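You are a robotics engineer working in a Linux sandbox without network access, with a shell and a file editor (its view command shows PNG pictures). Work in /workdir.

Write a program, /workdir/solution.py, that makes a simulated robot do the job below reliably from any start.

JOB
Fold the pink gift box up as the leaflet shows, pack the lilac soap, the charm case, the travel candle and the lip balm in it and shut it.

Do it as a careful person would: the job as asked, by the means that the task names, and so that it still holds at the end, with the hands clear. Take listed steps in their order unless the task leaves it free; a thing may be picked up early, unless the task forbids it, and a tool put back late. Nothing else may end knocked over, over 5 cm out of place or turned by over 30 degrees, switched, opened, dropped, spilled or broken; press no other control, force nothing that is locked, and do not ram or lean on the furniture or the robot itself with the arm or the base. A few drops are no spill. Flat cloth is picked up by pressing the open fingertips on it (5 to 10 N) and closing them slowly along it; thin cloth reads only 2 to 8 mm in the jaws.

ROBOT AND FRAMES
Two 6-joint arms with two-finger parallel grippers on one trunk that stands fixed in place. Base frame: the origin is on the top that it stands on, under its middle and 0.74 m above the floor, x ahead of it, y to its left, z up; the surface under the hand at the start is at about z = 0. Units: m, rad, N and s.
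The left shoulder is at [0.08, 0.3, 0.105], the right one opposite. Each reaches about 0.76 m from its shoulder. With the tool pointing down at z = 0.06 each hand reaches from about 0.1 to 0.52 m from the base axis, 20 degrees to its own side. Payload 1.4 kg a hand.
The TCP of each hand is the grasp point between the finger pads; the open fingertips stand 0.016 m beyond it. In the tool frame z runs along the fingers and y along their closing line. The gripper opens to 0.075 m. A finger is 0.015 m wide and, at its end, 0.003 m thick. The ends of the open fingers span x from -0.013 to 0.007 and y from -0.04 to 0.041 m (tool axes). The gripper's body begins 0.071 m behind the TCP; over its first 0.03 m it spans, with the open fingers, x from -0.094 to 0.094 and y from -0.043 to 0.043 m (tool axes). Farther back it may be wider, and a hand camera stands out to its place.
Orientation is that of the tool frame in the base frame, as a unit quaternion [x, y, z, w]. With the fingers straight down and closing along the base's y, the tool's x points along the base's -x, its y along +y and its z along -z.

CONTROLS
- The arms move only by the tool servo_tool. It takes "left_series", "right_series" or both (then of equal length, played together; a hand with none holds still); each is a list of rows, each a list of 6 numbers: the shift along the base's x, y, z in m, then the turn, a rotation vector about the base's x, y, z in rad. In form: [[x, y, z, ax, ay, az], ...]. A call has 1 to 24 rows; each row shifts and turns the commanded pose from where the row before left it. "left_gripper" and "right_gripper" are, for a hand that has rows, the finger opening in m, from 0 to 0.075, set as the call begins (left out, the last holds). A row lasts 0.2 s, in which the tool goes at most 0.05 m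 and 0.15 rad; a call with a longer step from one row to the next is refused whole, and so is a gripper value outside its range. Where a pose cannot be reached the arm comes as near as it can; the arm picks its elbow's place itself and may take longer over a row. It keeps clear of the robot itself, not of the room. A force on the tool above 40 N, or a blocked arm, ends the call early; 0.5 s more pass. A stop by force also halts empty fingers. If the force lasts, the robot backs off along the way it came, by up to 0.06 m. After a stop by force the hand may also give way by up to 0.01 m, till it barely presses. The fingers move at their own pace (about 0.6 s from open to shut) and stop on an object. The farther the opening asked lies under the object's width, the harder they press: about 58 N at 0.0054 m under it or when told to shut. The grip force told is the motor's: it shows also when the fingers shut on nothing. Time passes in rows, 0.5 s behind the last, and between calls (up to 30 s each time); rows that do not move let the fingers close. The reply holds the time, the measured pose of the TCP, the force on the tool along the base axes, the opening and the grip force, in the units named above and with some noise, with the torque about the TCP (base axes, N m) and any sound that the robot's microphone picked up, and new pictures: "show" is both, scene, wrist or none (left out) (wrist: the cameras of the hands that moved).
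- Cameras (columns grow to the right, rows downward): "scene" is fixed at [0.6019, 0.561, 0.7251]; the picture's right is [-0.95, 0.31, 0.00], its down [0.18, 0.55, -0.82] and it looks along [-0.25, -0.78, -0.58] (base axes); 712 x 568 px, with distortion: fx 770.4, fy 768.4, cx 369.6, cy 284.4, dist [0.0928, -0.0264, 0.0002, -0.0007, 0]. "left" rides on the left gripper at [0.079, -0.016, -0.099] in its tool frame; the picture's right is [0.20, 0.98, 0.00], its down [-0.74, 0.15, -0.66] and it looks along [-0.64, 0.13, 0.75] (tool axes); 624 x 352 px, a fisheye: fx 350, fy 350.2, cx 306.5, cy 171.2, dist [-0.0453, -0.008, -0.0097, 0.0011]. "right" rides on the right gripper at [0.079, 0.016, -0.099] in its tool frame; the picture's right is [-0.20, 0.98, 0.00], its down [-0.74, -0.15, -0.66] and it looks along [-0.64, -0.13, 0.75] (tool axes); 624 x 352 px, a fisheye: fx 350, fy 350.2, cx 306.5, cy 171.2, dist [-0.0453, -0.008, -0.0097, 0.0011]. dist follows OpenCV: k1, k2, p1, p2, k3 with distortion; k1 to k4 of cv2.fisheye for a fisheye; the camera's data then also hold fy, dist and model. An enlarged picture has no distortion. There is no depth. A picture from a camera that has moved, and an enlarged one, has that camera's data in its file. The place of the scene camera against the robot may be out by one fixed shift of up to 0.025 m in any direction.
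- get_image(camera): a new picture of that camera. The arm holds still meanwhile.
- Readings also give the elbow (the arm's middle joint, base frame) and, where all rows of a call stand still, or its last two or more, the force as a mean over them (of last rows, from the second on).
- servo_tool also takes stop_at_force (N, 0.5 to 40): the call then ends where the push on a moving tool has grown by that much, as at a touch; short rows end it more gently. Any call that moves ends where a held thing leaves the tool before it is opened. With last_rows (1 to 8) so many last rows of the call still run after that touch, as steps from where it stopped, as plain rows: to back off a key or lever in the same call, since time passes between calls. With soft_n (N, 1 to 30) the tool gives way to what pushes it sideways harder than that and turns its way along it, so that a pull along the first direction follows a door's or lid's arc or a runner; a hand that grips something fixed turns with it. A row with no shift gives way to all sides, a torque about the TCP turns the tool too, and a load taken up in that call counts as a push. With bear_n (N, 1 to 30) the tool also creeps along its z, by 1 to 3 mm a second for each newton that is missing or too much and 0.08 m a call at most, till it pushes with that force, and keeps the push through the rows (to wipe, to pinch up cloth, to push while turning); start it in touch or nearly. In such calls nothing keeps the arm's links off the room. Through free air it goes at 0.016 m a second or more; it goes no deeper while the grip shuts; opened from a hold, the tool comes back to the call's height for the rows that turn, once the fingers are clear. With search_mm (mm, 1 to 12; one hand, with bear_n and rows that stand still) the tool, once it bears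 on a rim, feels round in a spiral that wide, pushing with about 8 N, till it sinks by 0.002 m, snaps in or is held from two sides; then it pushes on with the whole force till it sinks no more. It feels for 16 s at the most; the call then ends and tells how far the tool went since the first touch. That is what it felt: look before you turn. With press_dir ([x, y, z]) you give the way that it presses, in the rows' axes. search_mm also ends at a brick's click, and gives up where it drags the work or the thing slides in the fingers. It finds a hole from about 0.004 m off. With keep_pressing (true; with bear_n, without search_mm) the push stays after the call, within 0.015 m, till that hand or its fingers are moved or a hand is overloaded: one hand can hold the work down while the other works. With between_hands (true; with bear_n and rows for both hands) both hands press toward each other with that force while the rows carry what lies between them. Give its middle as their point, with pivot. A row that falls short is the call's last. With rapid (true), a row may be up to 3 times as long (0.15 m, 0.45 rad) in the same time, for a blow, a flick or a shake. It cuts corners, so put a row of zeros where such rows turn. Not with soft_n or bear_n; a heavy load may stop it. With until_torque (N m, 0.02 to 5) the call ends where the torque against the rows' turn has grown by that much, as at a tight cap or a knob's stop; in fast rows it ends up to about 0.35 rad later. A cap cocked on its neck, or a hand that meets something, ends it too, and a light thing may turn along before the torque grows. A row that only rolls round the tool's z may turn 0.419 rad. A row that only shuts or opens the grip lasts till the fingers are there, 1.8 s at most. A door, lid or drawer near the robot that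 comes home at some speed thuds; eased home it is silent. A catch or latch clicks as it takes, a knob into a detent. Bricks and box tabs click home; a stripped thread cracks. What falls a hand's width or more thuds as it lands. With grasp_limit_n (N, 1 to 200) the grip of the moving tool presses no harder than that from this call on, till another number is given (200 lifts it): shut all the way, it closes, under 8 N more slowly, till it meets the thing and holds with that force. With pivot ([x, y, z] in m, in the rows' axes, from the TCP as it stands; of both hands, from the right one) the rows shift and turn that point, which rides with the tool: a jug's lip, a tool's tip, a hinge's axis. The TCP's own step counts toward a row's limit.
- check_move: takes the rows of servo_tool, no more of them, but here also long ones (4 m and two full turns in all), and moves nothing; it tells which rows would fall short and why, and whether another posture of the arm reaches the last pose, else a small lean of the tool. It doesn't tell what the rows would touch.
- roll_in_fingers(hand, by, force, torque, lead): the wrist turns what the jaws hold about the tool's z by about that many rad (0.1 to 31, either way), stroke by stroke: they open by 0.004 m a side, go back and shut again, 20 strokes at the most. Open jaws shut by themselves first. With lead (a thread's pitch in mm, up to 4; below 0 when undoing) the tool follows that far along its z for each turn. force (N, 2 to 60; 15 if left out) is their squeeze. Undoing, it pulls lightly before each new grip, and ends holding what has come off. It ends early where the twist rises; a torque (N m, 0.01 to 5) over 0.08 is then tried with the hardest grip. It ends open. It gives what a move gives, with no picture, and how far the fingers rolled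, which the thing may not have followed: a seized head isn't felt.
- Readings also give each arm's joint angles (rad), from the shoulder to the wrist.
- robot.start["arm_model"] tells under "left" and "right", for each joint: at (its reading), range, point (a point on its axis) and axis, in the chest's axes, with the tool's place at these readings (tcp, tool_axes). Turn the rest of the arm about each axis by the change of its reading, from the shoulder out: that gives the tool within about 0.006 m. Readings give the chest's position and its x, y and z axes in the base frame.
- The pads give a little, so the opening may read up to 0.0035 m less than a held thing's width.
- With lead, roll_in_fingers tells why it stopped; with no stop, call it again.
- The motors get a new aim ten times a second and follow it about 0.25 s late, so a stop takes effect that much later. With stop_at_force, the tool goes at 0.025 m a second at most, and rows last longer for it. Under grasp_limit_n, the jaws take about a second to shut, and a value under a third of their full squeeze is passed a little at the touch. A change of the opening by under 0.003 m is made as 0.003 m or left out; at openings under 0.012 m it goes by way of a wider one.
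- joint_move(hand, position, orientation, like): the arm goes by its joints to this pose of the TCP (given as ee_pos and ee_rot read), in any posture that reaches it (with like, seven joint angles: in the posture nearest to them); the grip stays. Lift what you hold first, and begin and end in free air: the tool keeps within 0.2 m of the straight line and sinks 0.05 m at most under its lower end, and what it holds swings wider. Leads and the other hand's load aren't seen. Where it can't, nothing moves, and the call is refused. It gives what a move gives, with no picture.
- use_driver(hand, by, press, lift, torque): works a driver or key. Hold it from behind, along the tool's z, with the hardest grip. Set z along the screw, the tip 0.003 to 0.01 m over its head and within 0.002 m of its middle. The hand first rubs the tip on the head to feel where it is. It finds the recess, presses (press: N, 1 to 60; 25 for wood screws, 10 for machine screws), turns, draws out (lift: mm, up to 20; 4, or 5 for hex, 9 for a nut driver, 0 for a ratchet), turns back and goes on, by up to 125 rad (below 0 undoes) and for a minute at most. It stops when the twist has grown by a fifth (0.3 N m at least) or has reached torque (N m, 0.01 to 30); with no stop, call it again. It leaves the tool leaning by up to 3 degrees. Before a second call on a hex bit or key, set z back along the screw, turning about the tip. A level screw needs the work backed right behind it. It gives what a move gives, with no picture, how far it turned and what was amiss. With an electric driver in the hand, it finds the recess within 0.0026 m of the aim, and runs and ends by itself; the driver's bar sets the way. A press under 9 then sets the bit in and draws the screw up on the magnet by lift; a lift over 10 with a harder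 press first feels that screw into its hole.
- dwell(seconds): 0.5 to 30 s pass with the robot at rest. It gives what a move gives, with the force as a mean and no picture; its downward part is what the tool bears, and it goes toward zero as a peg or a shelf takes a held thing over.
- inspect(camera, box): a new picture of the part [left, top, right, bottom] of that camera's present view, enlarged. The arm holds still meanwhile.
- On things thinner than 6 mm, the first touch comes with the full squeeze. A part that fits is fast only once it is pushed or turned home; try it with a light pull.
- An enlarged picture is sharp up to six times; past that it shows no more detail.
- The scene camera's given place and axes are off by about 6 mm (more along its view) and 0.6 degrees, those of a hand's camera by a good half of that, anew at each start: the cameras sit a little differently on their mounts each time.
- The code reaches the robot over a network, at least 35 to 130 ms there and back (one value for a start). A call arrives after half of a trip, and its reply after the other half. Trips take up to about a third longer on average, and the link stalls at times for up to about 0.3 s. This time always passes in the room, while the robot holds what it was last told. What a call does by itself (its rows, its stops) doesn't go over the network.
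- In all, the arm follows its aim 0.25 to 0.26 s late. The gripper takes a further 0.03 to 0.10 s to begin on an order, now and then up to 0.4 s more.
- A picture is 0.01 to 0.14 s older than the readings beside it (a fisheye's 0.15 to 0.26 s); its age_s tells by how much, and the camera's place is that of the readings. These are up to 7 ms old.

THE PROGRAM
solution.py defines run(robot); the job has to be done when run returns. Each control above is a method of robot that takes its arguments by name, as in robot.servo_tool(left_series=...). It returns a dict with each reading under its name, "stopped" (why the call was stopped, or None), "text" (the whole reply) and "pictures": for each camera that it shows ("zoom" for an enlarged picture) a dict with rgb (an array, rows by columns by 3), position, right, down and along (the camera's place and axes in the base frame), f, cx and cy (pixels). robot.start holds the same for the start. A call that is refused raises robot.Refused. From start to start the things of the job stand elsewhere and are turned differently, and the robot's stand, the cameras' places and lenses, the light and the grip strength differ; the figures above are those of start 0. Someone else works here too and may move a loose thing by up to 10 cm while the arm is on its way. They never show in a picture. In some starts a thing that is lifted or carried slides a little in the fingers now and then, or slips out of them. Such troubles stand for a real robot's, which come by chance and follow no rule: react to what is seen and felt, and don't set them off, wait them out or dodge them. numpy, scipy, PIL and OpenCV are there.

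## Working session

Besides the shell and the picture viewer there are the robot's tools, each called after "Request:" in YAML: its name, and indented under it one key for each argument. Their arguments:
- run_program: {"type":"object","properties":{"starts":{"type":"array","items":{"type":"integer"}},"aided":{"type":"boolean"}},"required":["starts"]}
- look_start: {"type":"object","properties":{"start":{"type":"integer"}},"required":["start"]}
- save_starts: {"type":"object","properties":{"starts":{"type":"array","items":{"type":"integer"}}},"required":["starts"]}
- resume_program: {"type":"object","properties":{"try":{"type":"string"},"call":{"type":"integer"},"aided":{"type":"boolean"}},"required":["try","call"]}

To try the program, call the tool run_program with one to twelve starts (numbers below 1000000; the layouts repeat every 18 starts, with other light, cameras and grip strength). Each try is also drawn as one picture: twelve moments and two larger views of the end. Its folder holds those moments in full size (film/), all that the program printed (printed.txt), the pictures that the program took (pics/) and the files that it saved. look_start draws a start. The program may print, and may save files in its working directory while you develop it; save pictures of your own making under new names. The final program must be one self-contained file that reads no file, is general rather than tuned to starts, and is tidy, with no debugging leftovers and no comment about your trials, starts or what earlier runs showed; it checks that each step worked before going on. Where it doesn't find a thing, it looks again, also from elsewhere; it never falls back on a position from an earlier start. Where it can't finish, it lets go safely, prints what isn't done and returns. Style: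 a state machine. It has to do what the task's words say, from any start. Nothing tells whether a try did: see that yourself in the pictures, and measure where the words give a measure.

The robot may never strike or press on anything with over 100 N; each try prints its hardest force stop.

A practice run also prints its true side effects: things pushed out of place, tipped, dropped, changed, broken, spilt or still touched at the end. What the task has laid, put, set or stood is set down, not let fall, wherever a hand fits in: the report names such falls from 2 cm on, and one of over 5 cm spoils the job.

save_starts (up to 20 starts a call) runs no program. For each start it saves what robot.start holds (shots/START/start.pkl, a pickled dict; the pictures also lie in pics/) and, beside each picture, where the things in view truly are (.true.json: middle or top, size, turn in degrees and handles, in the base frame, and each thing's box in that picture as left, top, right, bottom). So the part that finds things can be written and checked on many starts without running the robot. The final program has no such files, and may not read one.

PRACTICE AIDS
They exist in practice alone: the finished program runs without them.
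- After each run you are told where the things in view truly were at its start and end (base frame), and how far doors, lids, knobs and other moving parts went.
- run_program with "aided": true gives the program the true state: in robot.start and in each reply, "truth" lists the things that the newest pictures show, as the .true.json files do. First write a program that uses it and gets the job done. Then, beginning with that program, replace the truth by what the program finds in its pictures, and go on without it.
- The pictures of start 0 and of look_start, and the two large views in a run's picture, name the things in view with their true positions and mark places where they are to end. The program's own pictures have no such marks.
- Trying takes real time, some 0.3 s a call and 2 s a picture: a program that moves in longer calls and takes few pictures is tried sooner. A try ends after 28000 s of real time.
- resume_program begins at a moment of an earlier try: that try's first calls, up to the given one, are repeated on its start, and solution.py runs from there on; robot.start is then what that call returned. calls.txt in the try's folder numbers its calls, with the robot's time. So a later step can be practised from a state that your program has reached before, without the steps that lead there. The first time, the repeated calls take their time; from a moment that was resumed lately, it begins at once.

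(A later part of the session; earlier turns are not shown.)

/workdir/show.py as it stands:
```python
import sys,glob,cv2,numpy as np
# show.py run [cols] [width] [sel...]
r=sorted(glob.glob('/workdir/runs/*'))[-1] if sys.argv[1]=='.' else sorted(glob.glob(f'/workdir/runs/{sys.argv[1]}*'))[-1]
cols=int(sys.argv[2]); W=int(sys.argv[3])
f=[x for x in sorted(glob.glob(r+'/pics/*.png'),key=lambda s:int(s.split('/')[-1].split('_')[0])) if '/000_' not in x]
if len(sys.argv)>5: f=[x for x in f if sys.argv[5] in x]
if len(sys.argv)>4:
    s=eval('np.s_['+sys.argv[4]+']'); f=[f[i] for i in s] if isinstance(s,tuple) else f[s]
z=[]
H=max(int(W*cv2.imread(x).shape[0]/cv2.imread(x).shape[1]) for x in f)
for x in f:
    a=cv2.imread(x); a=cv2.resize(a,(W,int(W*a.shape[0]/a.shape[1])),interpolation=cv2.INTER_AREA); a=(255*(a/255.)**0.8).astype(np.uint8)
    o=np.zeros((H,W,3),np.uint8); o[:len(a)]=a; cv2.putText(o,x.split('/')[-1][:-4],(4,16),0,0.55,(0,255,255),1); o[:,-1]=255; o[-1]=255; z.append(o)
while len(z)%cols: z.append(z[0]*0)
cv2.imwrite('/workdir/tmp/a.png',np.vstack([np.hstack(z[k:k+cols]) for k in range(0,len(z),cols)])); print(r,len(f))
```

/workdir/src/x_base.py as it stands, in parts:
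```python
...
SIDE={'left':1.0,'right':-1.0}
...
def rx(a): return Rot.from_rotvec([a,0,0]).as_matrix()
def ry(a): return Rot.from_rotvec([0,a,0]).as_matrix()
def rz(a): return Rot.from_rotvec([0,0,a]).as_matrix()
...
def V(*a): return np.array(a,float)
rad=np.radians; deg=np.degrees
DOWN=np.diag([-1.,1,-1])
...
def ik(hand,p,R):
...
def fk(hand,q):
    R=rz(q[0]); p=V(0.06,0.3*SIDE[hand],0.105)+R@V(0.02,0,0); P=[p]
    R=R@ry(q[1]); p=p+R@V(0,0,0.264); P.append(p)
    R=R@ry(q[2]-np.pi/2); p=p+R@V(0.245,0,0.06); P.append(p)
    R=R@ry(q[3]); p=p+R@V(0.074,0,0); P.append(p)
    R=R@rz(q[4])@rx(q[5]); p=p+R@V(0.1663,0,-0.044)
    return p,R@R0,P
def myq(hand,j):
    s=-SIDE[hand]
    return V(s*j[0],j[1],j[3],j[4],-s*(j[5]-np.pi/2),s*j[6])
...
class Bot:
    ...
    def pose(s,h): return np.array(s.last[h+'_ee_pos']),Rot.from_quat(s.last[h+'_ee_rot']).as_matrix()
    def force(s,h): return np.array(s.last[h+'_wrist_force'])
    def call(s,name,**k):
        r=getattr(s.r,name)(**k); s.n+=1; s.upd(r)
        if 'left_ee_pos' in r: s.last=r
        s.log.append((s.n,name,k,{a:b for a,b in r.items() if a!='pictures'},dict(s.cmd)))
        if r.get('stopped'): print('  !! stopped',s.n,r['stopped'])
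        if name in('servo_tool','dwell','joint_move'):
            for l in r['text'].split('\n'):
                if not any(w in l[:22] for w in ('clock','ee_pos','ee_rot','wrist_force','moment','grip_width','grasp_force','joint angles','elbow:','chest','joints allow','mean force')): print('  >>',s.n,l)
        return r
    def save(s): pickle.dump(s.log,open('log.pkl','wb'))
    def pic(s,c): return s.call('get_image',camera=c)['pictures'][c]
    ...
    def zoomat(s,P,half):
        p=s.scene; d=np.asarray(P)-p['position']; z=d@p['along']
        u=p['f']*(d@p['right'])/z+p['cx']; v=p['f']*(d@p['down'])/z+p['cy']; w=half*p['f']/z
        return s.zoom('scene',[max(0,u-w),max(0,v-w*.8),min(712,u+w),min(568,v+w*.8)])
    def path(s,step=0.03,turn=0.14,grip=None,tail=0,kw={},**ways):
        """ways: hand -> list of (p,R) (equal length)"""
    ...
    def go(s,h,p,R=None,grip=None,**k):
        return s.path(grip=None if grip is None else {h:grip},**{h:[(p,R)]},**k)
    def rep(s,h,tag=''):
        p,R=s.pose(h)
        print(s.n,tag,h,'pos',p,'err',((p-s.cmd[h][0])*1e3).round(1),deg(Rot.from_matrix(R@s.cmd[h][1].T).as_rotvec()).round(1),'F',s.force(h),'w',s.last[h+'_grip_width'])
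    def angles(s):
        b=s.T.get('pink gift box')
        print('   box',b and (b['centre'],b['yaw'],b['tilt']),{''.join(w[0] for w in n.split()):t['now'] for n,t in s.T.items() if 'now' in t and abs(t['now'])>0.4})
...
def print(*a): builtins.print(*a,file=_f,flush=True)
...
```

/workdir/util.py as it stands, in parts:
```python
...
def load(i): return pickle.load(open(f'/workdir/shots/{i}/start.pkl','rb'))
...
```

Request:
resume_program:
  try: "015_start15"
  call: 7
  aided: true

```text
start 15: the program ran to its end; ended at 45 s after 19 calls; force stops 0; side effects: none; picture: runs/018_start15/film.png
truly, at the start (base frame, m): pink gift box middle [0.198, 0.074, 0.002], turned 91.0 degrees; lilac soap middle [0.235, -0.197, 0.013], turned -100.0 degrees; pink gift box inside top [0.197, 0.074, 0.003], turned 91.0 degrees; charm case middle [0.198, -0.108, 0.015], turned -169.0 degrees; travel candle middle [0.369, 0.265, 0.014], turned 104.0 degrees; lip balm middle [0.21, 0.448, 0.012], turned -155.0 degrees; pink gift box right front ear middle [0.286, 0.189, 0.002], turned to -0.0 degrees (shut 90.0, open 0.0); pink gift box inner wall middle [0.336, 0.078, 0.002], turned to 0.0 degrees (shut 90.0, open 0.0); pink gift box right side middle [0.196, 0.187, 0.002], turned to 0.0 degrees (shut 90.0, open 0.0); pink gift box wall top middle [0.311, 0.077, 0.002], turned to -0.0 degrees (shut 90.0, open 0.0); pink gift box front wall middle [0.287, 0.076, 0.002], turned to -0.0 degrees (shut 90.0, open 0.0); pink gift box left front ear middle [0.291, -0.036, 0.002], turned to -0.0 degrees (shut 90.0, open 0.0); pink gift box right back ear middle [0.108, 0.185, 0.002], turned to 0.0 degrees (shut 90.0, open 0.0); pink gift box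 left side middle [0.201, -0.039, 0.002], turned to 0.0 degrees (shut 90.0, open 0.0); pink gift box back wall middle [0.11, 0.072, 0.002], turned to -0.0 degrees (shut 90.0, open 0.0); pink gift box left back ear middle [0.113, -0.041, 0.002], turned to 0.0 degrees (shut 90.0, open 0.0)
truly, at the end (base frame, m): pink gift box middle [0.396, 0.102, 0.002], turned 64.0 degrees; lilac soap middle [0.235, -0.197, 0.013], turned -100.0 degrees; pink gift box inside top [0.395, 0.103, 0.003], turned 64.0 degrees; charm case middle [0.198, -0.108, 0.015], turned -169.0 degrees; lip balm middle [0.21, 0.448, 0.012], turned -155.0 degrees; pink gift box back wall middle [0.317, 0.141, 0.002], turned to -0.3 degrees (shut 90.0, open 0.0); pink gift box right back ear middle [0.367, 0.242, 0.002], turned to 0.6 degrees (shut 90.0, open 0.0); pink gift box lid middle [0.242, 0.177, 0.002], turned to 0.0 degrees (shut 90.0, open 0.0); pink gift box right lid wing middle [0.285, 0.271, 0.002], turned to 0.2 degrees (shut 90.0, open 0.0); pink gift box right side middle [0.446, 0.204, 0.002], turned to -0.0 degrees (shut 90.0, open 0.0); pink gift box left front ear middle [0.428, -0.039, 0.002], turned to 0.2 degrees (shut 90.0, open 0.0); pink gift box left back ear middle [0.268, 0.039, 0.003], turned to 0.3 degrees (shut 90.0, open 0.0); pink gift box lid flap middle [0.172, 0.211, 0.002], turned to -0.0 degrees (shut 90.0, open 0.0); pink gift box left lid wing middle [0.195, 0.086, 0.002], turned to 0.0 degrees (shut 90.0, open 0.0); pink gift box left side middle [0.347, 0.0, 0.002], turned to 0.0 degrees (shut 90.0, open 0.0); pink gift box front wall middle [0.476, 0.063, 0.001], turned to -1.3 degrees (shut 90.0, open 0.0)
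truly, parts that move: pink gift box right front ear turns from 90 (shut) to 0 (open) degrees: -0 at the start, -1.8 to 0.3 on the way, -1.5 at the end; pink gift box inner wall turns from 90 (shut) to 0 (open) degrees: 0 at the start, -0.1 to 0 on the way, -0.1 at the end; pink gift box right side turns from 90 (shut) to 0 (open) degrees: 0 at the start, -0.1 to 0 on the way, -0 at the end; pink gift box wall top turns from 90 (shut) to 0 (open) degrees: -0 at the start, -0.4 to -0 on the way, -0.4 at the end; pink gift box front wall turns from 90 (shut) to 0 (open) degrees: -0 at the start, -1.3 to 0.1 on the way, -1.3 at the end; pink gift box left front ear turns from 90 (shut) to 0 (open) degrees: -0 at the start, -0 to 0.2 on the way, 0.2 at the end; pink gift box right back ear turns from 90 (shut) to 0 (open) degrees: 0 at the start, 0 to 0.6 on the way, 0.6 at the end; pink gift box left side turns from 90 (shut) to 0 (open) degrees: 0 at the start, 0 to 0.1 on the way, 0 at the end
```

```bash
cd /workdir && ./out 170; python3 show.py . 3 520 1:
```

```text
   box ([0.235, 0.074, 0.002], 92.0, 0) {}
   box ([0.335, 0.081, 0.002], 83.0, 0) {}
4  left pos [0.412  0.1861 0.0181] err [-39.1   0.8  14.1] [-0.2  7.7  0.8] F [-7.1  1.2  8.6] w 0.0
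4  right pos [ 0.4583 -0.0222  0.0214] err [-0.2  4.3 13.4] [ 1.3 -1.6  0. ] F [-5.2 -3.3 -0.5] w 0.0
  >> 5 right hand out of reach, approached as far as the arm can: row 2 (row 2: the arm can't take that pose from this posture; short by 0.004 m and 0.0 rad)
   box ([0.387, 0.099, 0.017], 71.0, 19) {'bw': -1.8, 'rfe': -1.8, 'l': -1.0}
5  left pos [0.4837 0.1822 0.0023] err [0. 0. 0.] [0. 0. 0.] F [-3.6  0.6  0.5] w 0.0
5  right pos [ 0.4961 -0.0211  0.024 ] err [0. 0. 0.] [0. 0. 0.] F [-1.7 -0.9  0.6] w 0.0
  >> 6 right hand out of reach, approached as far as the arm can: row 1 (row 1: the arm can't take that pose from this posture; short by 0.014 m and 0.0 rad)
   box ([0.398, 0.104, 0.009], 66.0, 13) {'bw': -1.8, 'rfe': -1.7, 'l': -1.1}
6  left pos [0.5028 0.1813 0.0035] err [0. 0. 0.] [0. 0. 0.] F [-4.6  1.5  1.3] w 0.0
6  right pos [ 0.4967 -0.0216  0.0237] err [0. 0. 0.] [0. 0. 0.] F [-1.4 -0.3  0.6] w 0.0
  >> 7 right hand out of reach, approached as far as the arm can: row 2 (row 2: the arm can't take that pose from this posture; short by 0.021 m and 0.0 rad)
   box ([0.397, 0.104, 0.002], 65.0, 0) {'rfe': -1.5}
  >> 8 left hand out of reach, approached as far as the arm can: row 4 (row 4: joint 4 at its end (1 is at the shoulder); short by 0.006 m and 0.14 rad)
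  >> 10 left hand out of reach, approached as far as the arm can: row 1 (row 1: joint 4 at its end (1 is at the shoulder); short by 0.003 m and 0.105 rad)
10  left pos [0.5181 0.2029 0.0292] err [0. 0. 0.] [0. 0. 0.] F [-2.7 -0.4 -0.3] w 0.03
   box ([0.396, 0.102, 0.002], 64.0, 0) {'fw': -1.3, 'rfe': -1.5, 'rbe': 0.6}
  >> 12 left hand out of reach, approached as far as the arm can: row 1 (row 1: joint 4 at its end (1 is at the shoulder); short by 0.003 m and 0.105 rad)
12  left pos [0.5106 0.2028 0.0228] err [0. 0. 0.] [0. 0. 0.] F [-5.8 -0.8 -1.4] w 0.0
   box ([0.396, 0.102, 0.002], 64.0, 0) {'fw': -1.3, 'rfe': -1.5, 'rbe': 0.6}
14  left pos [0.3332 0.1883 0.0351] err [-9.6  0.6  2.4] [-0.2  2.7 -0.9] F [ 2.3  0.3 -0.6] w 0.0
   box ([0.396, 0.102, 0.002], 64.0, 0) {'fw': -1.3, 'rfe': -1.5, 'rbe': 0.6}
15 45 left pos [0.3333 0.1833 0.0239] err [-6.9  1.   4.7] [-1.5  2.4  0.4] F [ 2.5  0.6 -0.5] w 0.0
   box ([0.396, 0.102, 0.002], 64.0, 0) {'fw': -1.3, 'rfe': -1.5, 'rbe': 0.6}
   box ([0.396, 0.102, 0.002], 64.0, 0) {'fw': -1.3, 'rfe': -1.5, 'rbe': 0.6}
   box ([0.396, 0.102, 0.002], 64.0, 0) {'fw': -1.3, 'rfe': -1.5, 'rbe': 0.6}
/workdir/runs/018_start15 5
```

```bash
cd /workdir && ls runs/*/log.pkl; cat > tmp/t.py <<'E'
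import os,glob; os.chdir('/workdir/tmp')
exec(open('../src/x_base.py').read().split('import builtins')[0])
def jac(h,q):
    p,R,_=fk(h,q); J=np.zeros((6,6))
    for i in range(6):
        d=np.zeros(6); d[i]=1e-6; p2,R2,_=fk(h,q+d); J[:3,i]=(p2-p)/1e-6; J[3:,i]=Rot.from_matrix(R2@R.T).as_rotvec()/1e-6
    return J
E=[];T=[];M=[]
for f in sorted(glob.glob('/workdir/runs/*/log.pkl')):
    if '016' in f or '017' in f or '014' in f or '018' in f: continue
    for it in pickle.load(open(f,'rb')):
        if len(it)<5: break
        n,name,k,r,cmd=it
        if name!='servo_tool' or r['stopped'] or 'out of reach' in r['text']: continue
        for h in SIDE:
            if h+'_series' not in k: continue
            p=np.array(r[h+'_ee_pos']); R=Rot.from_quat(r[h+'_ee_rot']).as_matrix()
            q=ik(h,p,R)[0]; qc=ik(h,*cmd[h])[0]
            W=np.r_[r[h+'_wrist_force'],r[h+'_moment']]
            E.append(q-qc); T.append(jac(h,q).T@W); M.append(myq(h,r[h+'_joint angles'])-q)
E=np.array(E);T=np.array(T);M=np.array(M); print(len(E)); print('jointread-ik',M.mean(0),M.std(0))
from PIL import Image
im=np.full((600,1200,3),255,np.uint8)
for j in range(6):
    k=(E[:,j]@T[:,j])/(E[:,j]@E[:,j]); print(j,'K',round(k,1),'res',np.std(T[:,j]-k*E[:,j]).round(3),'range',E[:,j].min().round(3),E[:,j].max().round(3))
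    ex=abs(E[:,j]).max(); tx=abs(T[:,j]).max()
    for e,t in zip(E[:,j],T[:,j]): cv2.circle(im,(int(200+400*(j%3)+190*e/ex),int(150+300*(j//3)-140*t/tx)),2,(0,0,0),-1)
cv2.imwrite('a.png',im)
E
python3 tmp/t.py
```

```text
runs/004_start15/log.pkl
runs/005_start15/log.pkl
runs/006_start15/log.pkl
runs/007_start15/log.pkl
runs/008_start15/log.pkl
runs/009_start15/log.pkl
runs/010_start15/log.pkl
runs/012_start15/log.pkl
runs/015_start15/log.pkl
runs/017_start15/log.pkl
runs/018_start15/log.pkl
556
jointread-ik [-0.     -0.      0.0002 -0.0003 -0.0001  0.    ] [0.001  0.0011 0.0011 0.0011 0.0011 0.0012]
0 K 29.7 res 0.433 range -0.038 0.145
1 K 2.1 res 0.713 range -0.778 0.136
2 K 2.8 res 0.742 range -0.181 1.24
3 K 0.4 res 0.327 range -0.464 0.303
4 K 9.2 res 0.239 range -0.112 0.108
5 K 5.0 res 0.088 range -0.054 0.145
```

View /workdir/tmp/a.png

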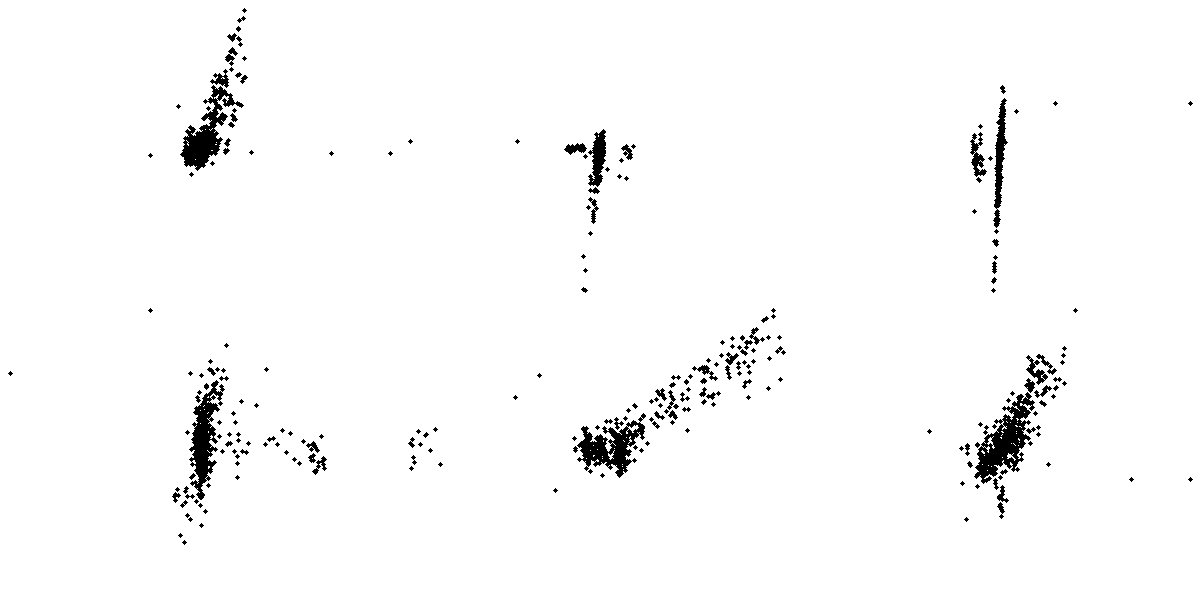

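```bash
cd /workdir && sed -i "s/if '016' in f or '017' in f or '014' in f or '018' in f: continue/if not any(x in f for x in ('010_','012_','015_','017_','009_')): continue/" tmp/t.py && cat >> tmp/t.py <<'E'
K=V(80,80,80,10,10,10)
for j in range(6):
    m=abs(E[:,j])>0
    for it in range(5):
        k=(E[m,j]@T[m,j])/(E[m,j]@E[m,j]) if it else K[j]; r=T[:,j]-k*E[:,j]; m=abs(r)<3*1.48*np.median(abs(r))
    print(j,round(k,1),np.std(r[m]).round(3),m.mean().round(2),'abs e pct',np.percentile(abs(E[:,j]),[10,25,50,75]).round(4))
E
python3 tmp/t.py
```

```text
347
jointread-ik [-0.0001 -0.      0.0001 -0.0003 -0.      0.    ] [0.001  0.0011 0.001  0.0011 0.0011 0.0013]
0 K 37.0 res 0.434 range -0.038 0.101
1 K 4.0 res 0.614 range -0.339 0.136
2 K 7.7 res 0.711 range -0.167 0.361
3 K 5.0 res 0.305 range -0.121 0.162
4 K 9.0 res 0.278 range -0.112 0.108
5 K 6.1 res 0.079 range -0.054 0.1
0 44.7 0.373 0.99 abs e pct [0.0018 0.0047 0.0082 0.0134]
1 25.0 0.344 0.92 abs e pct [0.002  0.0046 0.0088 0.0135]
2 50.3 0.388 0.94 abs e pct [0.0031 0.0058 0.0106 0.0155]
3 7.9 0.26 0.98 abs e pct [0.0018 0.0051 0.0093 0.0194]
4 11.3 0.17 0.96 abs e pct [0.0066 0.0102 0.0146 0.061 ]
5 7.1 0.062 0.98 abs e pct [0.0027 0.0056 0.0119 0.0208]
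```

```bash
cd /workdir && cat >> tmp/t.py <<'E'
print()
for j,th in enumerate([1.5,1.5,1.5,0.7,0.7,0.25]):
    m=(abs(T[:,j])>th)&(E[:,j]*T[:,j]>0)
    if m.sum()>3:
        A=np.c_[abs(T[m,j]),np.ones(m.sum())]; print(j,m.sum(),'ratio',np.percentile(T[m,j]/E[m,j],[25,50,75]).round(1),'max',abs(T[m,j]).max().round(2))
R=rz(rad(-60))@ry(rad(-10))@DOWN; q=ik('left',V(.412,.186,.018),ry(rad(7.7))@R)[0]; J=jac('left',q)
print(J@((J.T@V(-7.1,1.2,8.6,0,0,0))/K))
for p in [V(.25,.09,.02),V(.35,.09,.02),V(.45,.09,.02),V(.25,-.05,.02)]:
    J=jac('left',ik('left',p,DOWN)[0]); print(p); print((J@np.diag(1/K)@J.T)[:3,:3]*1e3)
E
python3 tmp/t.py | tail -25
```

```text
5 7.1 0.062 0.98 abs e pct [0.0027 0.0056 0.0119 0.0208]

0 21 ratio [70.6 76.9 79.9] max 2.63
1 8 ratio [ 79.1  86.9 105.2] max 5.07
2 20 ratio [77.7 88.8 96.7] max 3.38
3 15 ratio [19.2 22.5 29.1] max 0.94
4 73 ratio [11.8 13.1 14.2] max 1.5
5 43 ratio [ 8.3 10.  11.7] max 0.52
[-0.0478  0.01    0.016   0.041   0.1763  0.0233]
[0.25 0.09 0.02]
[[ 5.84   -1.7656 -0.0752]
 [-1.7656  5.4425 -0.5891]
 [-0.0752 -0.5891  1.5414]]
[0.35 0.09 0.02]
[[ 6.4158 -1.1872  0.015 ]
 [-1.1872  5.2355 -0.4695]
 [ 0.015  -0.4695  2.1372]]
[0.45 0.09 0.02]
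[[ 6.4363 -0.4857 -0.0052]
 [-0.4857  5.5908 -0.3515]
 [-0.0052 -0.3515  2.9902]]
[ 0.25 -0.05  0.02]
[[ 5.5978 -1.1147 -0.1519]
 [-1.1147  6.321  -0.8673]
 [-0.1519 -0.8673  2.5767]]
```

```bash
cd /workdir && cat >> src/x_base.py <<'E'
KP=V(80,80,80,10,10,10)
def jac(h,q):
    p,R,_=fk(h,q); J=np.zeros((6,6))
    for i in range(6):
        d=np.zeros(6); d[i]=1e-6; p2,R2,_=fk(h,q+d); J[:3,i]=(p2-p)/1e-6; J[3:,i]=Rot.from_matrix(R2@R.T).as_rotvec()/1e-6
    return J
def push(h,pose,F):
    q=ik(h,*pose)[0]; return fk(h,q+jac(h,q)[:3].T@np.asarray(F,float)/KP)[:2]
def settle(b,h,p,R,tol=0.0015,n=3):
    for i in range(n):
        e=p-b.pose(h)[0]
        if np.linalg.norm(e)<tol: break
        b.go(h,b.cmd[h][0]+e)
def box(b): return V(*b.T['pink gift box']['centre'][:2],0),rz(rad(b.T['pink gift box']['yaw']-90))
E
cat > exp/e12.py <<'E'
def run(robot):
    b=Bot(robot); b.scene=b.pic('scene'); b.angles()
    c,Y=box(b); h='left'; g=0.03
    def P(u,v,z,tilt,lean=0):
        R=Y@rx(rad(-tilt))@DOWN@ry(rad(-lean))
        return (c+Y@V(u,v,z),R)
    u=0.02; e=0.1347
    b.path(**{k:[(b.pose(k)[0]+V(-0.06,0,0.05),None)] for k in SIDE})
    b.path(right=[(V(0.3,-0.3,0.15),DOWN)],left=[P(u,e+0.03,0.03,65,25)],step=0.045,grip={h:g}); b.pic(h)
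    b.path(left=[P(u,e+0.025,0.008,65,25)],step=0.015); settle(b,h,*P(u,e+0.025,0.008,65,25)); b.pic(h)
    b.go(h,b.cmd[h][0]-Y@V(0,0.039,0),step=0.015); b.rep(h); b.angles(); b.pic(h)
    b.path(left=[P(u,e-0.014,0.04,70,25)],grip={h:0},step=0.01); b.rep(h); b.angles(); b.pic(h)
    c=V(0.25,0.1,0); Y=rz(rad(-10))
    def A(th,z=0.0,lean=25):
        return c+Y@V(u,0.0915+0.03*np.cos(rad(th)),z+0.03*np.sin(rad(th))),Y@rx(rad(th-90))@DOWN@ry(rad(-lean))
    b.go(h,*A(25,0.02)); b.rep(h); b.angles()
    for th in (45,70,90,110,130):
        b.path(left=[A(t,-0.002) for t in range(max(30,th-50),th+1,5)[::-2][::-1]],grip={h:0}); b.rep(h,th); b.angles()
        if b.T['right side']['now']<10: break
        b.path(left=[A(t,0.004) for t in range(th,max(29,th-41),-10)],grip={h:0.04}); b.angles()
        a=b.T['right side']['now']; c,Y=box(b)
        if th<130:
            b.go(h,*A(max(30,a),0.002))
            b.go(h,b.cmd[h][0],grip=0)
    b.pic(h)
    b.call('dwell',seconds=3); b.angles()
    b.call('dwell',seconds=10); b.angles()
    b.zoomat(c+V(0,0.05,0.02),0.15)
    b.save()
E
cat > tmp/t2.py <<'E'
import os; os.chdir('/workdir/tmp')
exec(open('../src/x_base.py').read().split('import builtins')[0])
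c=V(0.396,0.102,0);Y=rz(rad(-26))
for v in (0.165,0.12): print(ik('left',c+Y@V(0.02,v,0.01),Y@rx(rad(-65))@DOWN@ry(rad(-25))))
c=V(0.25,0.1,0);Y=rz(rad(-10))
for th in (25,60,90,130): print(ik('left',c+Y@V(0.02,0.0915+0.03*np.cos(rad(th)),0.03*np.sin(rad(th))),Y@rx(rad(th-90))@DOWN@ry(rad(-25))))
E
python3 tmp/t2.py; ./mk src/x_base.py exp/e12.py
```

```text
(array([ 0.1964,  1.1433,  0.927 ,  1.4689, -1.1424,  0.6271]), np.float64(0.06709692155790781))
(array([ 0.1167,  0.9579,  1.2744,  1.1347, -1.1669,  0.4391]), np.float64(0.31232891920829675))
(array([ 0.2983,  0.2542,  2.4873,  0.3945, -1.1777,  0.1885]), np.float64(0.35827591508261647))
(array([-0.0466, -0.2221,  2.541 ,  0.3912, -0.5275, -0.109 ]), np.float64(0.5129580809605594))
(array([-0.5047, -0.2292,  2.4267,  0.5287,  0.1375, -0.3012]), np.float64(0.6273303398606473))
(array([-0.9336,  0.2597,  2.112 ,  0.905 ,  0.7945, -0.6548]), np.float64(0.6310236580725115))
```

Request:
resume_program:
  try: "018_start15"
  call: 14
  aided: true

```text
start 15: the program ran to its end; ended at 84 s after 36 calls; force stops 3, the hardest at 40 N; side effects: none; picture: runs/019_start15/film.png
truly, at the start (base frame, m): pink gift box middle [0.198, 0.074, 0.002], turned 91.0 degrees; lilac soap middle [0.235, -0.197, 0.013], turned -100.0 degrees; pink gift box inside top [0.197, 0.074, 0.003], turned 91.0 degrees; charm case middle [0.198, -0.108, 0.015], turned -169.0 degrees; travel candle middle [0.369, 0.265, 0.014], turned 104.0 degrees; lip balm middle [0.21, 0.448, 0.012], turned -155.0 degrees; pink gift box right front ear middle [0.286, 0.189, 0.002], turned to -0.0 degrees (shut 90.0, open 0.0); pink gift box inner wall middle [0.336, 0.078, 0.002], turned to 0.0 degrees (shut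 90.0, open 0.0); pink gift box right side middle [0.196, 0.187, 0.002], turned to 0.0 degrees (shut 90.0, open 0.0); pink gift box wall top middle [0.311, 0.077, 0.002], turned to -0.0 degrees (shut 90.0, open 0.0); pink gift box front wall middle [0.287, 0.076, 0.002], turned to -0.0 degrees (shut 90.0, open 0.0); pink gift box left front ear middle [0.291, -0.036, 0.002], turned to -0.0 degrees (shut 90.0, open 0.0); pink gift box right back ear middle [0.108, 0.185, 0.002], turned to 0.0 degrees (shut 90.0, open 0.0); pink gift box left side middle [0.201, -0.039, 0.002], turned to 0.0 degrees (shut 90.0, open 0.0); pink gift box back wall middle [0.11, 0.072, 0.002], turned to -0.0 degrees (shut 90.0, open 0.0); pink gift box left back ear middle [0.113, -0.041, 0.002], turned to 0.0 degrees (shut 90.0, open 0.0)
truly, at the end (base frame, m): pink gift box middle [0.121, -0.062, 0.002], turned 50.0 degrees; lilac soap middle [0.23, -0.237, 0.013], turned -70.0 degrees; pink gift box inside top [0.119, -0.061, 0.003], turned 50.0 degrees; charm case middle [0.105, -0.247, 0.015], turned -114.0 degrees; travel candle middle [0.301, 0.545, 0.014], turned 104.0 degrees; lip balm middle [0.21, 0.448, 0.012], turned -155.0 degrees; pink gift box right side middle [0.192, 0.024, 0.009], turned to 21.4 degrees (shut 90.0, open 0.0); pink gift box right front ear middle [0.262, -0.034, 0.009], turned to -0.6 degrees (shut 90.0, open 0.0); pink gift box right back ear middle [0.125, 0.08, 0.01], turned to 0.5 degrees (shut 90.0, open 0.0); pink gift box front wall middle [0.188, -0.118, 0.002], turned to 0.1 degrees (shut 90.0, open 0.0); pink gift box back wall middle [0.053, -0.005, 0.002], turned to -0.0 degrees (shut 90.0, open 0.0); pink gift box right lid wing middle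 [0.053, 0.129, 0.002], turned to 0.3 degrees (shut 90.0, open 0.0); pink gift box wall top middle [0.208, -0.134, 0.002], turned to -0.1 degrees (shut 90.0, open 0.0); pink gift box inner wall middle [0.226, -0.15, 0.002], turned to -0.0 degrees (shut 90.0, open 0.0); pink gift box lid middle [-0.011, 0.048, 0.002], turned to 0.0 degrees (shut 90.0, open 0.0); pink gift box left front ear middle [0.118, -0.206, 0.002], turned to 0.1 degrees (shut 90.0, open 0.0)
truly, parts that move: pink gift box right front ear turns from 90 (shut) to 0 (open) degrees: -0 at the start, -1.8 to 0.3 on the way, -0.6 at the end; pink gift box inner wall turns from 90 (shut) to 0 (open) degrees: 0 at the start, 0 to 0 on the way, -0 at the end; pink gift box right side turns from 90 (shut) to 0 (open) degrees: 0 at the start, -0.1 to 64.6 on the way, 21.4 at the end; pink gift box wall top turns from 90 (shut) to 0 (open) degrees: -0 at the start, -0.1 to -0 on the way, -0.1 at the end; pink gift box front wall turns from 90 (shut) to 0 (open) degrees: -0 at the start, -1.3 to 0.3 on the way, 0.1 at the end; pink gift box left front ear turns from 90 (shut) to 0 (open) degrees: -0 at the start, -0 to 0.3 on the way, 0.1 at the end; pink gift box right back ear turns from 90 (shut) to 0 (open) degrees: 0 at the start, 0 to 0.6 on the way, 0.5 at the end; pink gift box left side turns from 90 (shut) to 0 (open) degrees: 0 at the start, 0 to 1.3 on the way, 0.4 at the end
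```

```bash
cd /workdir && ./out 170; python3 show.py . 3 520 1:
```

```text
   box ([0.397, 0.104, 0.002], 65.0, 0) {'rfe': -1.5, 'rbe': 0.6}
10  left pos [0.4696 0.2056 0.0113] err [ 3.6  6.3 -5.8] [ 1.3  0.6 -0.5] F [ 3.3  2.2 -0.5] w 0.03
   box ([0.396, 0.104, 0.002], 65.0, 0) {'rfe': -1.5, 'fw': -1.3, 'rbe': 0.6}
12  left pos [0.4674 0.2073 0.0442] err [1.3 2.4 4.2] [ 0.8  0.9 -0.4] F [-3.3 -2.4  0.6] w 0.0021
   box ([0.391, 0.106, 0.018], 63.0, 7) {'rfe': -1.5, 'rs': 14.9, 'ls': 0.7, 'rbe': 0.5, 'bw': 1.1, 'l': 0.7}
14  left pos [0.2953 0.2137 0.0382] err [5.  0.3 5.5] [-1.1  1.4 -0.4] F [ 1.5  2.7 -1.4] w 0.0021
   box ([0.244, 0.095, 0.013], 78.0, 5) {'rfe': -1.5, 'rs': 19.5, 'ls': 1.0, 'rbe': 0.5, 'bw': 1.0, 'l': 0.7}
15 45 left pos [0.2935 0.2061 0.029 ] err [ 4.2 -1.4  9.8] [-2.4  1.8  0.6] F [2.3 2.2 2.9] w 0.0021
   box ([0.242, 0.096, 0.002], 77.0, 0) {'rfe': -1.5, 'rs': 42.9, 'ls': 1.3, 'rbe': 0.5}
   box ([0.241, 0.092, 0.002], 77.0, 0) {'rfe': -1.0, 'rs': 17.4, 'ls': 1.3, 'rbe': 0.5}
19 70 left pos [0.2884 0.1757 0.0456] err [  5.  -11.   19.4] [-5.9  0.4  0.1] F [-2.5  3.7 12.1] w 0.0021
   box ([0.227, 0.081, 0.002], 73.0, 0) {'rfe': -1.0, 'rs': 64.6, 'ls': 1.2, 'rbe': 0.5}
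   box ([0.226, 0.076, 0.002], 72.0, 0) {'rfe': -1.0, 'rs': 29.1, 'ls': 1.2, 'rbe': 0.5}
  !! stopped 21 stopped in row 1 (left hand): the force on the tool passed its limit at 40 N (the readings are from after the stop); the commanded pose is now the measure
  >> 21 stops so far: 1, the hardest at 40 N
  >> 21 stopped in row 1 (left hand): the force on the tool passed its limit at 40 N (the readings are from after the stop); the commanded pose is now the measured one
  >> 22 stops so far: 1, the hardest at 40 N
  !! stopped 23 stopped in row 12 (left hand): the held thing left the tool; the commanded pose is now the measured one
  >> 23 stops so far: 1, the hardest at 40 N
  >> 23 stopped in row 12 (left hand): the held thing left the tool; the commanded pose is now the measured one
23 90 left pos [0.27   0.1584 0.0237] err [0. 0. 0.] [0. 0. 0.] F [-0.3  0.9 -0.1] w 0.0
   box ([0.199, 0.043, 0.002], 65.0, 0) {'rfe': -0.9, 'rs': 21.6, 'ls': 0.6, 'rbe': 0.5}
  >> 24 stops so far: 1, the hardest at 40 N
   box ([0.19, 0.031, 0.002], 64.0, 0) {'rfe': -0.9, 'rs': 23.1, 'ls': 0.6, 'rbe': 0.5}
  !! stopped 25 stopped in row 2 (left hand): the force on the tool passed its limit at 40 N (the readings are from after the stop); the commanded pose is now the measure
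  >> 25 stops so far: 2, the hardest at 40 N
  >> 25 stopped in row 2 (left hand): the force on the tool passed its limit at 40 N (the readings are from after the stop); the commanded pose is now the measured one
  >> 26 stops so far: 2, the hardest at 40 N
  >> 27 stops so far: 2, the hardest at 40 N
27 110 left pos [0.2449 0.0981 0.0259] err [ 1.3  2.8 -0.3] [ 0.3 -0.2 -0.6] F [0.3 2.1 0.9] w 0.0
   box ([0.171, 0.0, 0.002], 61.0, 0) {'rfe': -0.9, 'rs': 24.3, 'ls': 0.6, 'rbe': 0.5}
  >> 28 stops so far: 2, the hardest at 40 N
   box ([0.158, -0.016, 0.002], 59.0, 0) {'rfe': -0.9, 'rs': 23.4, 'ls': 0.6, 'rbe': 0.5}
  !! stopped 29 stopped in row 5 (left hand): the force on the tool passed its limit at 40 N (the readings are from after the stop); the commanded pose is now the measure
  >> 29 stops so far: 3, the hardest at 40 N
  >> 29 stopped in row 5 (left hand): the force on the tool passed its limit at 40 N (the readings are from after the stop); the commanded pose is now the measured one
  >> 30 stops so far: 3, the hardest at 40 N
  >> 31 stops so far: 3, the hardest at 40 N
31 130 left pos [0.2158 0.0414 0.0249] err [3.5 5.8 3.9] [ 1.2 -0.2 -0.4] F [1.1 2.7 0.1] w 0.0
   box ([0.136, -0.048, 0.002], 53.0, 0) {'rfe': -0.9, 'rs': 24.9, 'rbe': 0.5}
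  >> 32 stops so far: 3, the hardest at 40 N
   box ([0.121, -0.062, 0.002], 50.0, 0) {'rfe': -0.6, 'rs': 21.4, 'rbe': 0.5}
  >> 34 stops so far: 3, the hardest at 40 N
   box ([0.121, -0.062, 0.002], 50.0, 0) {'rfe': -0.6, 'rs': 21.4, 'rbe': 0.5}
  >> 35 stops so far: 3, the hardest at 40 N
   box ([0.121, -0.062, 0.002], 50.0, 0) {'rfe': -0.6, 'rs': 21.4, 'rbe': 0.5}
/workdir/runs/019_start15 6
```

View /workdir/tmp/a.png

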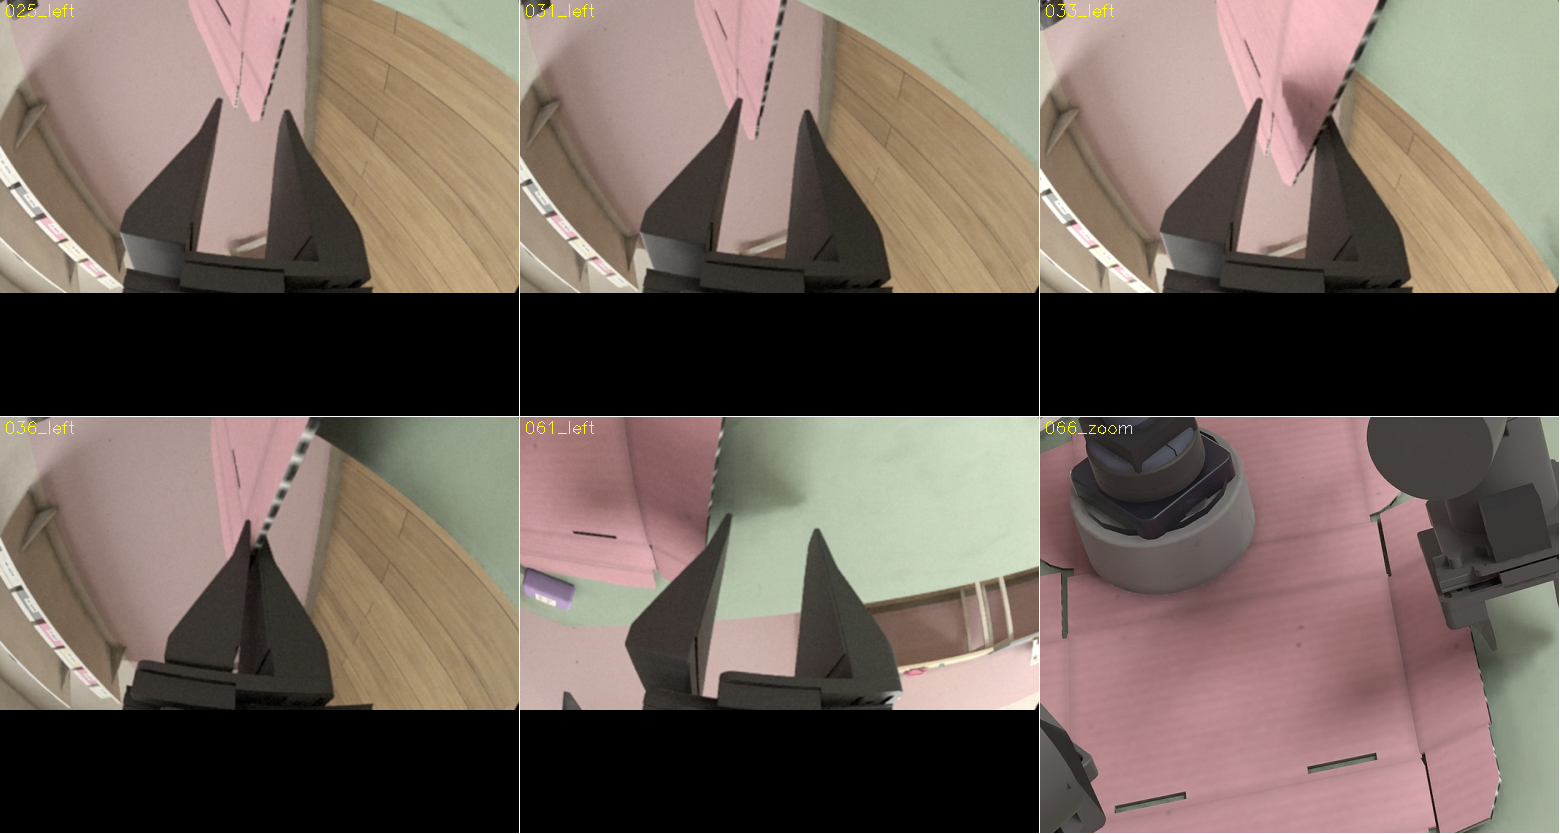

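```bash
cd /workdir && sed -n 24,36p runs/019_start15/calls.txt | tr '\n' ';'; python3 -c "
import pickle
for it in pickle.load(open('runs/019_start15/log.pkl','rb')):
    n,name,k,r,cmd=it
    if 12<=n<=21 and 'left_ee_pos' in r:
        T={t['name']:t for t in r['truth']}; s=T['pink gift box right side']
        print(n,r['clock'],r['left_ee_pos'],r['left_grip_width'],r['left_grasp_force'],r['left_moment'],s['pivot'],s['now'],T['pink gift box']['centre'],T['pink gift box']['yaw'])
"
```

```text
24 32.6 s servo_tool;25 32.8 s get_image;26 34.1 s servo_tool;27 34.2 s get_image;28 36.0 s servo_tool;29 37.5 s servo_tool;30 38.7 s servo_tool;31 39.5 s servo_tool;32 40.6 s servo_tool;33 43.0 s servo_tool;34 45.4 s servo_tool;35 46.4 s servo_tool;36 47.5 s servo_tool;12 34.1 [0.4674, 0.2073, 0.0442] 0.0021 59.4 [0.0, 0.07, 0.02] [0.432, 0.187, 0.029] 14.9 [0.391, 0.106, 0.018] 63.0
14 36.0 [0.2953, 0.2137, 0.0382] 0.0021 59.2 [-0.14, 0.08, -0.02] [0.264, 0.184, 0.021] 19.5 [0.244, 0.095, 0.013] 78.0
15 37.5 [0.2935, 0.2061, 0.029] 0.0021 59.0 [-0.14, 0.36, -0.15] [0.262, 0.186, 0.002] 42.9 [0.242, 0.096, 0.002] 77.0
16 38.7 [0.2935, 0.2115, 0.0305] 0.0399 0.0 [0.05, 0.02, 0.02] [0.261, 0.181, 0.002] 17.4 [0.241, 0.092, 0.002] 77.0
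17 39.5 [0.2951, 0.2086, 0.0297] 0.0396 0.0 [0.45, 0.06, -0.03] [0.261, 0.181, 0.002] 17.4 [0.241, 0.092, 0.002] 77.0
18 40.6 [0.2924, 0.2055, 0.0261] 0.0021 59.2 [-0.08, 0.22, 0.05] [0.256, 0.174, 0.002] 29.1 [0.233, 0.085, 0.002] 75.0
19 43.0 [0.2884, 0.1757, 0.0456] 0.0021 58.9 [-0.18, 0.52, 0.0] [0.254, 0.168, 0.001] 64.6 [0.227, 0.081, 0.002] 73.0
20 45.4 [0.2926, 0.2079, 0.03] 0.0399 0.0 [0.14, 0.07, 0.03] [0.254, 0.163, 0.002] 29.1 [0.226, 0.076, 0.002] 72.0
21 46.4 [0.2941, 0.2019, 0.0308] 0.0402 0.0 [0.03, -0.05, 0.01] [0.254, 0.163, 0.002] 29.1 [0.226, 0.076, 0.002] 72.0
```

```bash
cd /workdir && sed -i "s/'joints allow','mean force')/'joints allow','mean force','stops so far','stopped in')/" src/x_base.py && cat > exp/e13.py <<'E'
def run(robot):
    b=Bot(robot); b.scene=b.pic('scene'); h='left'; u=0.02
    c=V(0.25,0.1,0); Y=rz(rad(-10))
    def A(th,z=0.0,lean=25,r=0.048):
        return c+Y@V(u,0.0915+r*np.cos(rad(th)),z+r*np.sin(rad(th))),Y@rx(rad(th-90))@DOWN@ry(rad(-lean))
    b.cmd[h]=A(25,0.02,r=0.03); cur=25
    a=lambda: b.T['right side']['now']
    for th,hold in ((45,0),(45,8),(70,0),(90,0),(90,0),(90,8),(110,0),(130,0),(145,0),(145,8)):
        r=b.path(left=[A(t,-0.003) for t in np.linspace(cur,th,int((th-cur)/8)+2)],tail=2); a1=a(); m=(Y.T@r['left_moment'])[0]; f=Y.T@r['left_mean force']
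        if r['stopped']: break
        if hold: r=b.call('dwell',seconds=hold); print('   after hold',a(),(Y.T@r['left_moment'])[0],Y.T@r['left_mean force'])
        cur=max(18,th*0.45-8)
        r=b.path(left=[A(t,z) for t,z in zip(np.linspace(th,cur,int((th-cur)/8)+2),np.linspace(0,0.035,int((th-cur)/8)+2))])
        print(th,hold,'folded',a1,'M',round(m,2),'F',f,'free',a(),'tilt',b.T['pink gift box']['tilt'],b.last['clock'])
    b.call('dwell',seconds=5); b.angles()
    b.call('dwell',seconds=15); b.angles()
    b.save()
E
./mk src/x_base.py exp/e13.py
```

```text
(no output)
```

Request:
resume_program:
  try: "019_start15"
  call: 28
  aided: true

```text
start 15: the program ran to its end; ended at 138 s after 26 calls; force stops 0; side effects: pamper box right dust is still touched; pamper box right side is still touched; picture: runs/020_start15/film.png
truly, at the start (base frame, m): pink gift box middle [0.198, 0.074, 0.002], turned 91.0 degrees; lilac soap middle [0.235, -0.197, 0.013], turned -100.0 degrees; pink gift box inside top [0.197, 0.074, 0.003], turned 91.0 degrees; charm case middle [0.198, -0.108, 0.015], turned -169.0 degrees; travel candle middle [0.369, 0.265, 0.014], turned 104.0 degrees; lip balm middle [0.21, 0.448, 0.012], turned -155.0 degrees; pink gift box right front ear middle [0.286, 0.189, 0.002], turned to -0.0 degrees (shut 90.0, open 0.0); pink gift box inner wall middle [0.336, 0.078, 0.002], turned to 0.0 degrees (shut 90.0, open 0.0); pink gift box right side middle [0.196, 0.187, 0.002], turned to 0.0 degrees (shut 90.0, open 0.0); pink gift box wall top middle [0.311, 0.077, 0.002], turned to -0.0 degrees (shut 90.0, open 0.0); pink gift box front wall middle [0.287, 0.076, 0.002], turned to -0.0 degrees (shut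 90.0, open 0.0); pink gift box left front ear middle [0.291, -0.036, 0.002], turned to -0.0 degrees (shut 90.0, open 0.0); pink gift box right back ear middle [0.108, 0.185, 0.002], turned to 0.0 degrees (shut 90.0, open 0.0); pink gift box left side middle [0.201, -0.039, 0.002], turned to 0.0 degrees (shut 90.0, open 0.0); pink gift box back wall middle [0.11, 0.072, 0.002], turned to -0.0 degrees (shut 90.0, open 0.0); pink gift box left back ear middle [0.113, -0.041, 0.002], turned to 0.0 degrees (shut 90.0, open 0.0)
truly, at the end (base frame, m): pink gift box middle [0.238, 0.118, 0.027], turned 75.0 degrees; lilac soap middle [0.235, -0.197, 0.013], turned -100.0 degrees; pink gift box inside top [0.236, 0.118, 0.028], turned 75.0 degrees; charm case middle [0.198, -0.108, 0.015], turned -169.0 degrees; travel candle middle [0.301, 0.545, 0.014], turned 104.0 degrees; pink gift box right side middle [0.264, 0.216, 0.057], turned to 53.6 degrees (shut 90.0, open 0.0); pink gift box right front ear middle [0.352, 0.195, 0.054], turned to -5.4 degrees (shut 90.0, open 0.0); pink gift box right back ear middle [0.18, 0.24, 0.057], turned to -5.7 degrees (shut 90.0, open 0.0); pink gift box front wall middle [0.323, 0.096, 0.026], turned to 1.0 degrees (shut 90.0, open 0.0); pink gift box wall top middle [0.347, 0.089, 0.026], turned to 1.3 degrees (shut 90.0, open 0.0); pink gift box inner wall middle [0.371, 0.083, 0.027], turned to 1.1 degrees (shut 90.0, open 0.0); pink gift box back wall middle [0.152, 0.141, 0.027], turned to -3.9 degrees (shut 90.0, open 0.0); pink gift box right lid wing middle [0.096, 0.262, 0.032], turned to -0.7 degrees (shut 90.0, open 0.0); pink gift box left side middle [0.209, 0.009, 0.013], turned to 1.4 degrees (shut 90.0, open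 0.0); pink gift box lid middle [0.073, 0.163, 0.02], turned to -2.5 degrees (shut 90.0, open 0.0); pink gift box left front ear middle [0.296, -0.013, 0.013], turned to 1.3 degrees (shut 90.0, open 0.0)
truly, parts that move: pink gift box right front ear turns from 90 (shut) to 0 (open) degrees: -0 at the start, -17.3 to -0 on the way, -5.4 at the end; pink gift box inner wall turns from 90 (shut) to 0 (open) degrees: 0 at the start, 0 to 1.2 on the way, 1.1 at the end; pink gift box right side turns from 90 (shut) to 0 (open) degrees: 0 at the start, 0 to 143.9 on the way, 53.6 at the end; pink gift box wall top turns from 90 (shut) to 0 (open) degrees: -0 at the start, -0.1 to 1.6 on the way, 1.3 at the end; pink gift box front wall turns from 90 (shut) to 0 (open) degrees: -0 at the start, -1.3 to 4.1 on the way, 1 at the end; pink gift box left front ear turns from 90 (shut) to 0 (open) degrees: -0 at the start, -0 to 4 on the way, 1.3 at the end; pink gift box right back ear turns from 90 (shut) to 0 (open) degrees: 0 at the start, -17.7 to 1.2 on the way, -5.7 at the end; pink gift box left side turns from 90 (shut) to 0 (open) degrees: 0 at the start, 0 to 3.2 on the way, 1.4 at the end
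```

```bash
cd /workdir && ./out 170
```

```text
45 0 folded 41.8 M -0.2 F [1.2908 1.375  1.09  ] free 14.2 tilt 7 39.6
   after hold 42.9 -0.17146109469530774 [1.1773 1.0402 0.18  ]
45 8 folded 42.9 M -0.18 F [ 0.6594  1.0403 -0.01  ] free 15.8 tilt 6 52.1
70 0 folded 69.8 M -0.15 F [-0.0324  0.2989 -0.74  ] free 20.8 tilt 7 57.0
90 0 folded 90.2 M -0.14 F [-1.2447  1.2427 -0.15  ] free 28.6 tilt 7 62.8
90 0 folded 90.7 M -0.14 F [-0.8555  0.763  -0.3   ] free 28.7 tilt 7 68.2
   after hold 90.9 -0.12571771298502402 [-0.9186  1.0058 -0.36  ]
90 8 folded 90.8 M -0.11 F [-0.9273  0.8824 -0.51  ] free 31.5 tilt 5 82.3
110 0 folded 111.7 M -0.14 F [-1.3021  1.2225 -0.58  ] free 37.8 tilt 7 88.3
130 0 folded 131.5 M -0.11 F [-1.1288  1.5069 -0.02  ] free 46.8 tilt 7 95.0
145 0 folded 142.2 M -0.48 F [-1.649   1.9229  4.36  ] free 53.6 tilt 7 101.9
   after hold 143.9 -0.24215816156981967 [-0.7089  1.0834  2.13  ]
145 8 folded 142.4 M -0.49 F [-1.0726  1.4762  4.15  ] free 54.2 tilt 6 117.2
   box ([0.238, 0.118, 0.027], 75.0, 7) {'rs': 53.7, 'rfe': -5.4, 'rbe': -5.7, 'fw': 1.1, 'wt': 1.3, 'iw': 1.1, 'bw': -4.0, 'rlw': -0.7, 'l': -2.5, 'ls': 1.4, 'lfe': 3.6,
   box ([0.238, 0.118, 0.027], 75.0, 7) {'rs': 53.6, 'rfe': -5.4, 'rbe': -5.7, 'fw': 1.0, 'wt': 1.3, 'iw': 1.1, 'bw': -3.9, 'rlw': -0.7, 'l': -2.5, 'ls': 1.4, 'lfe': 3.6,
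```

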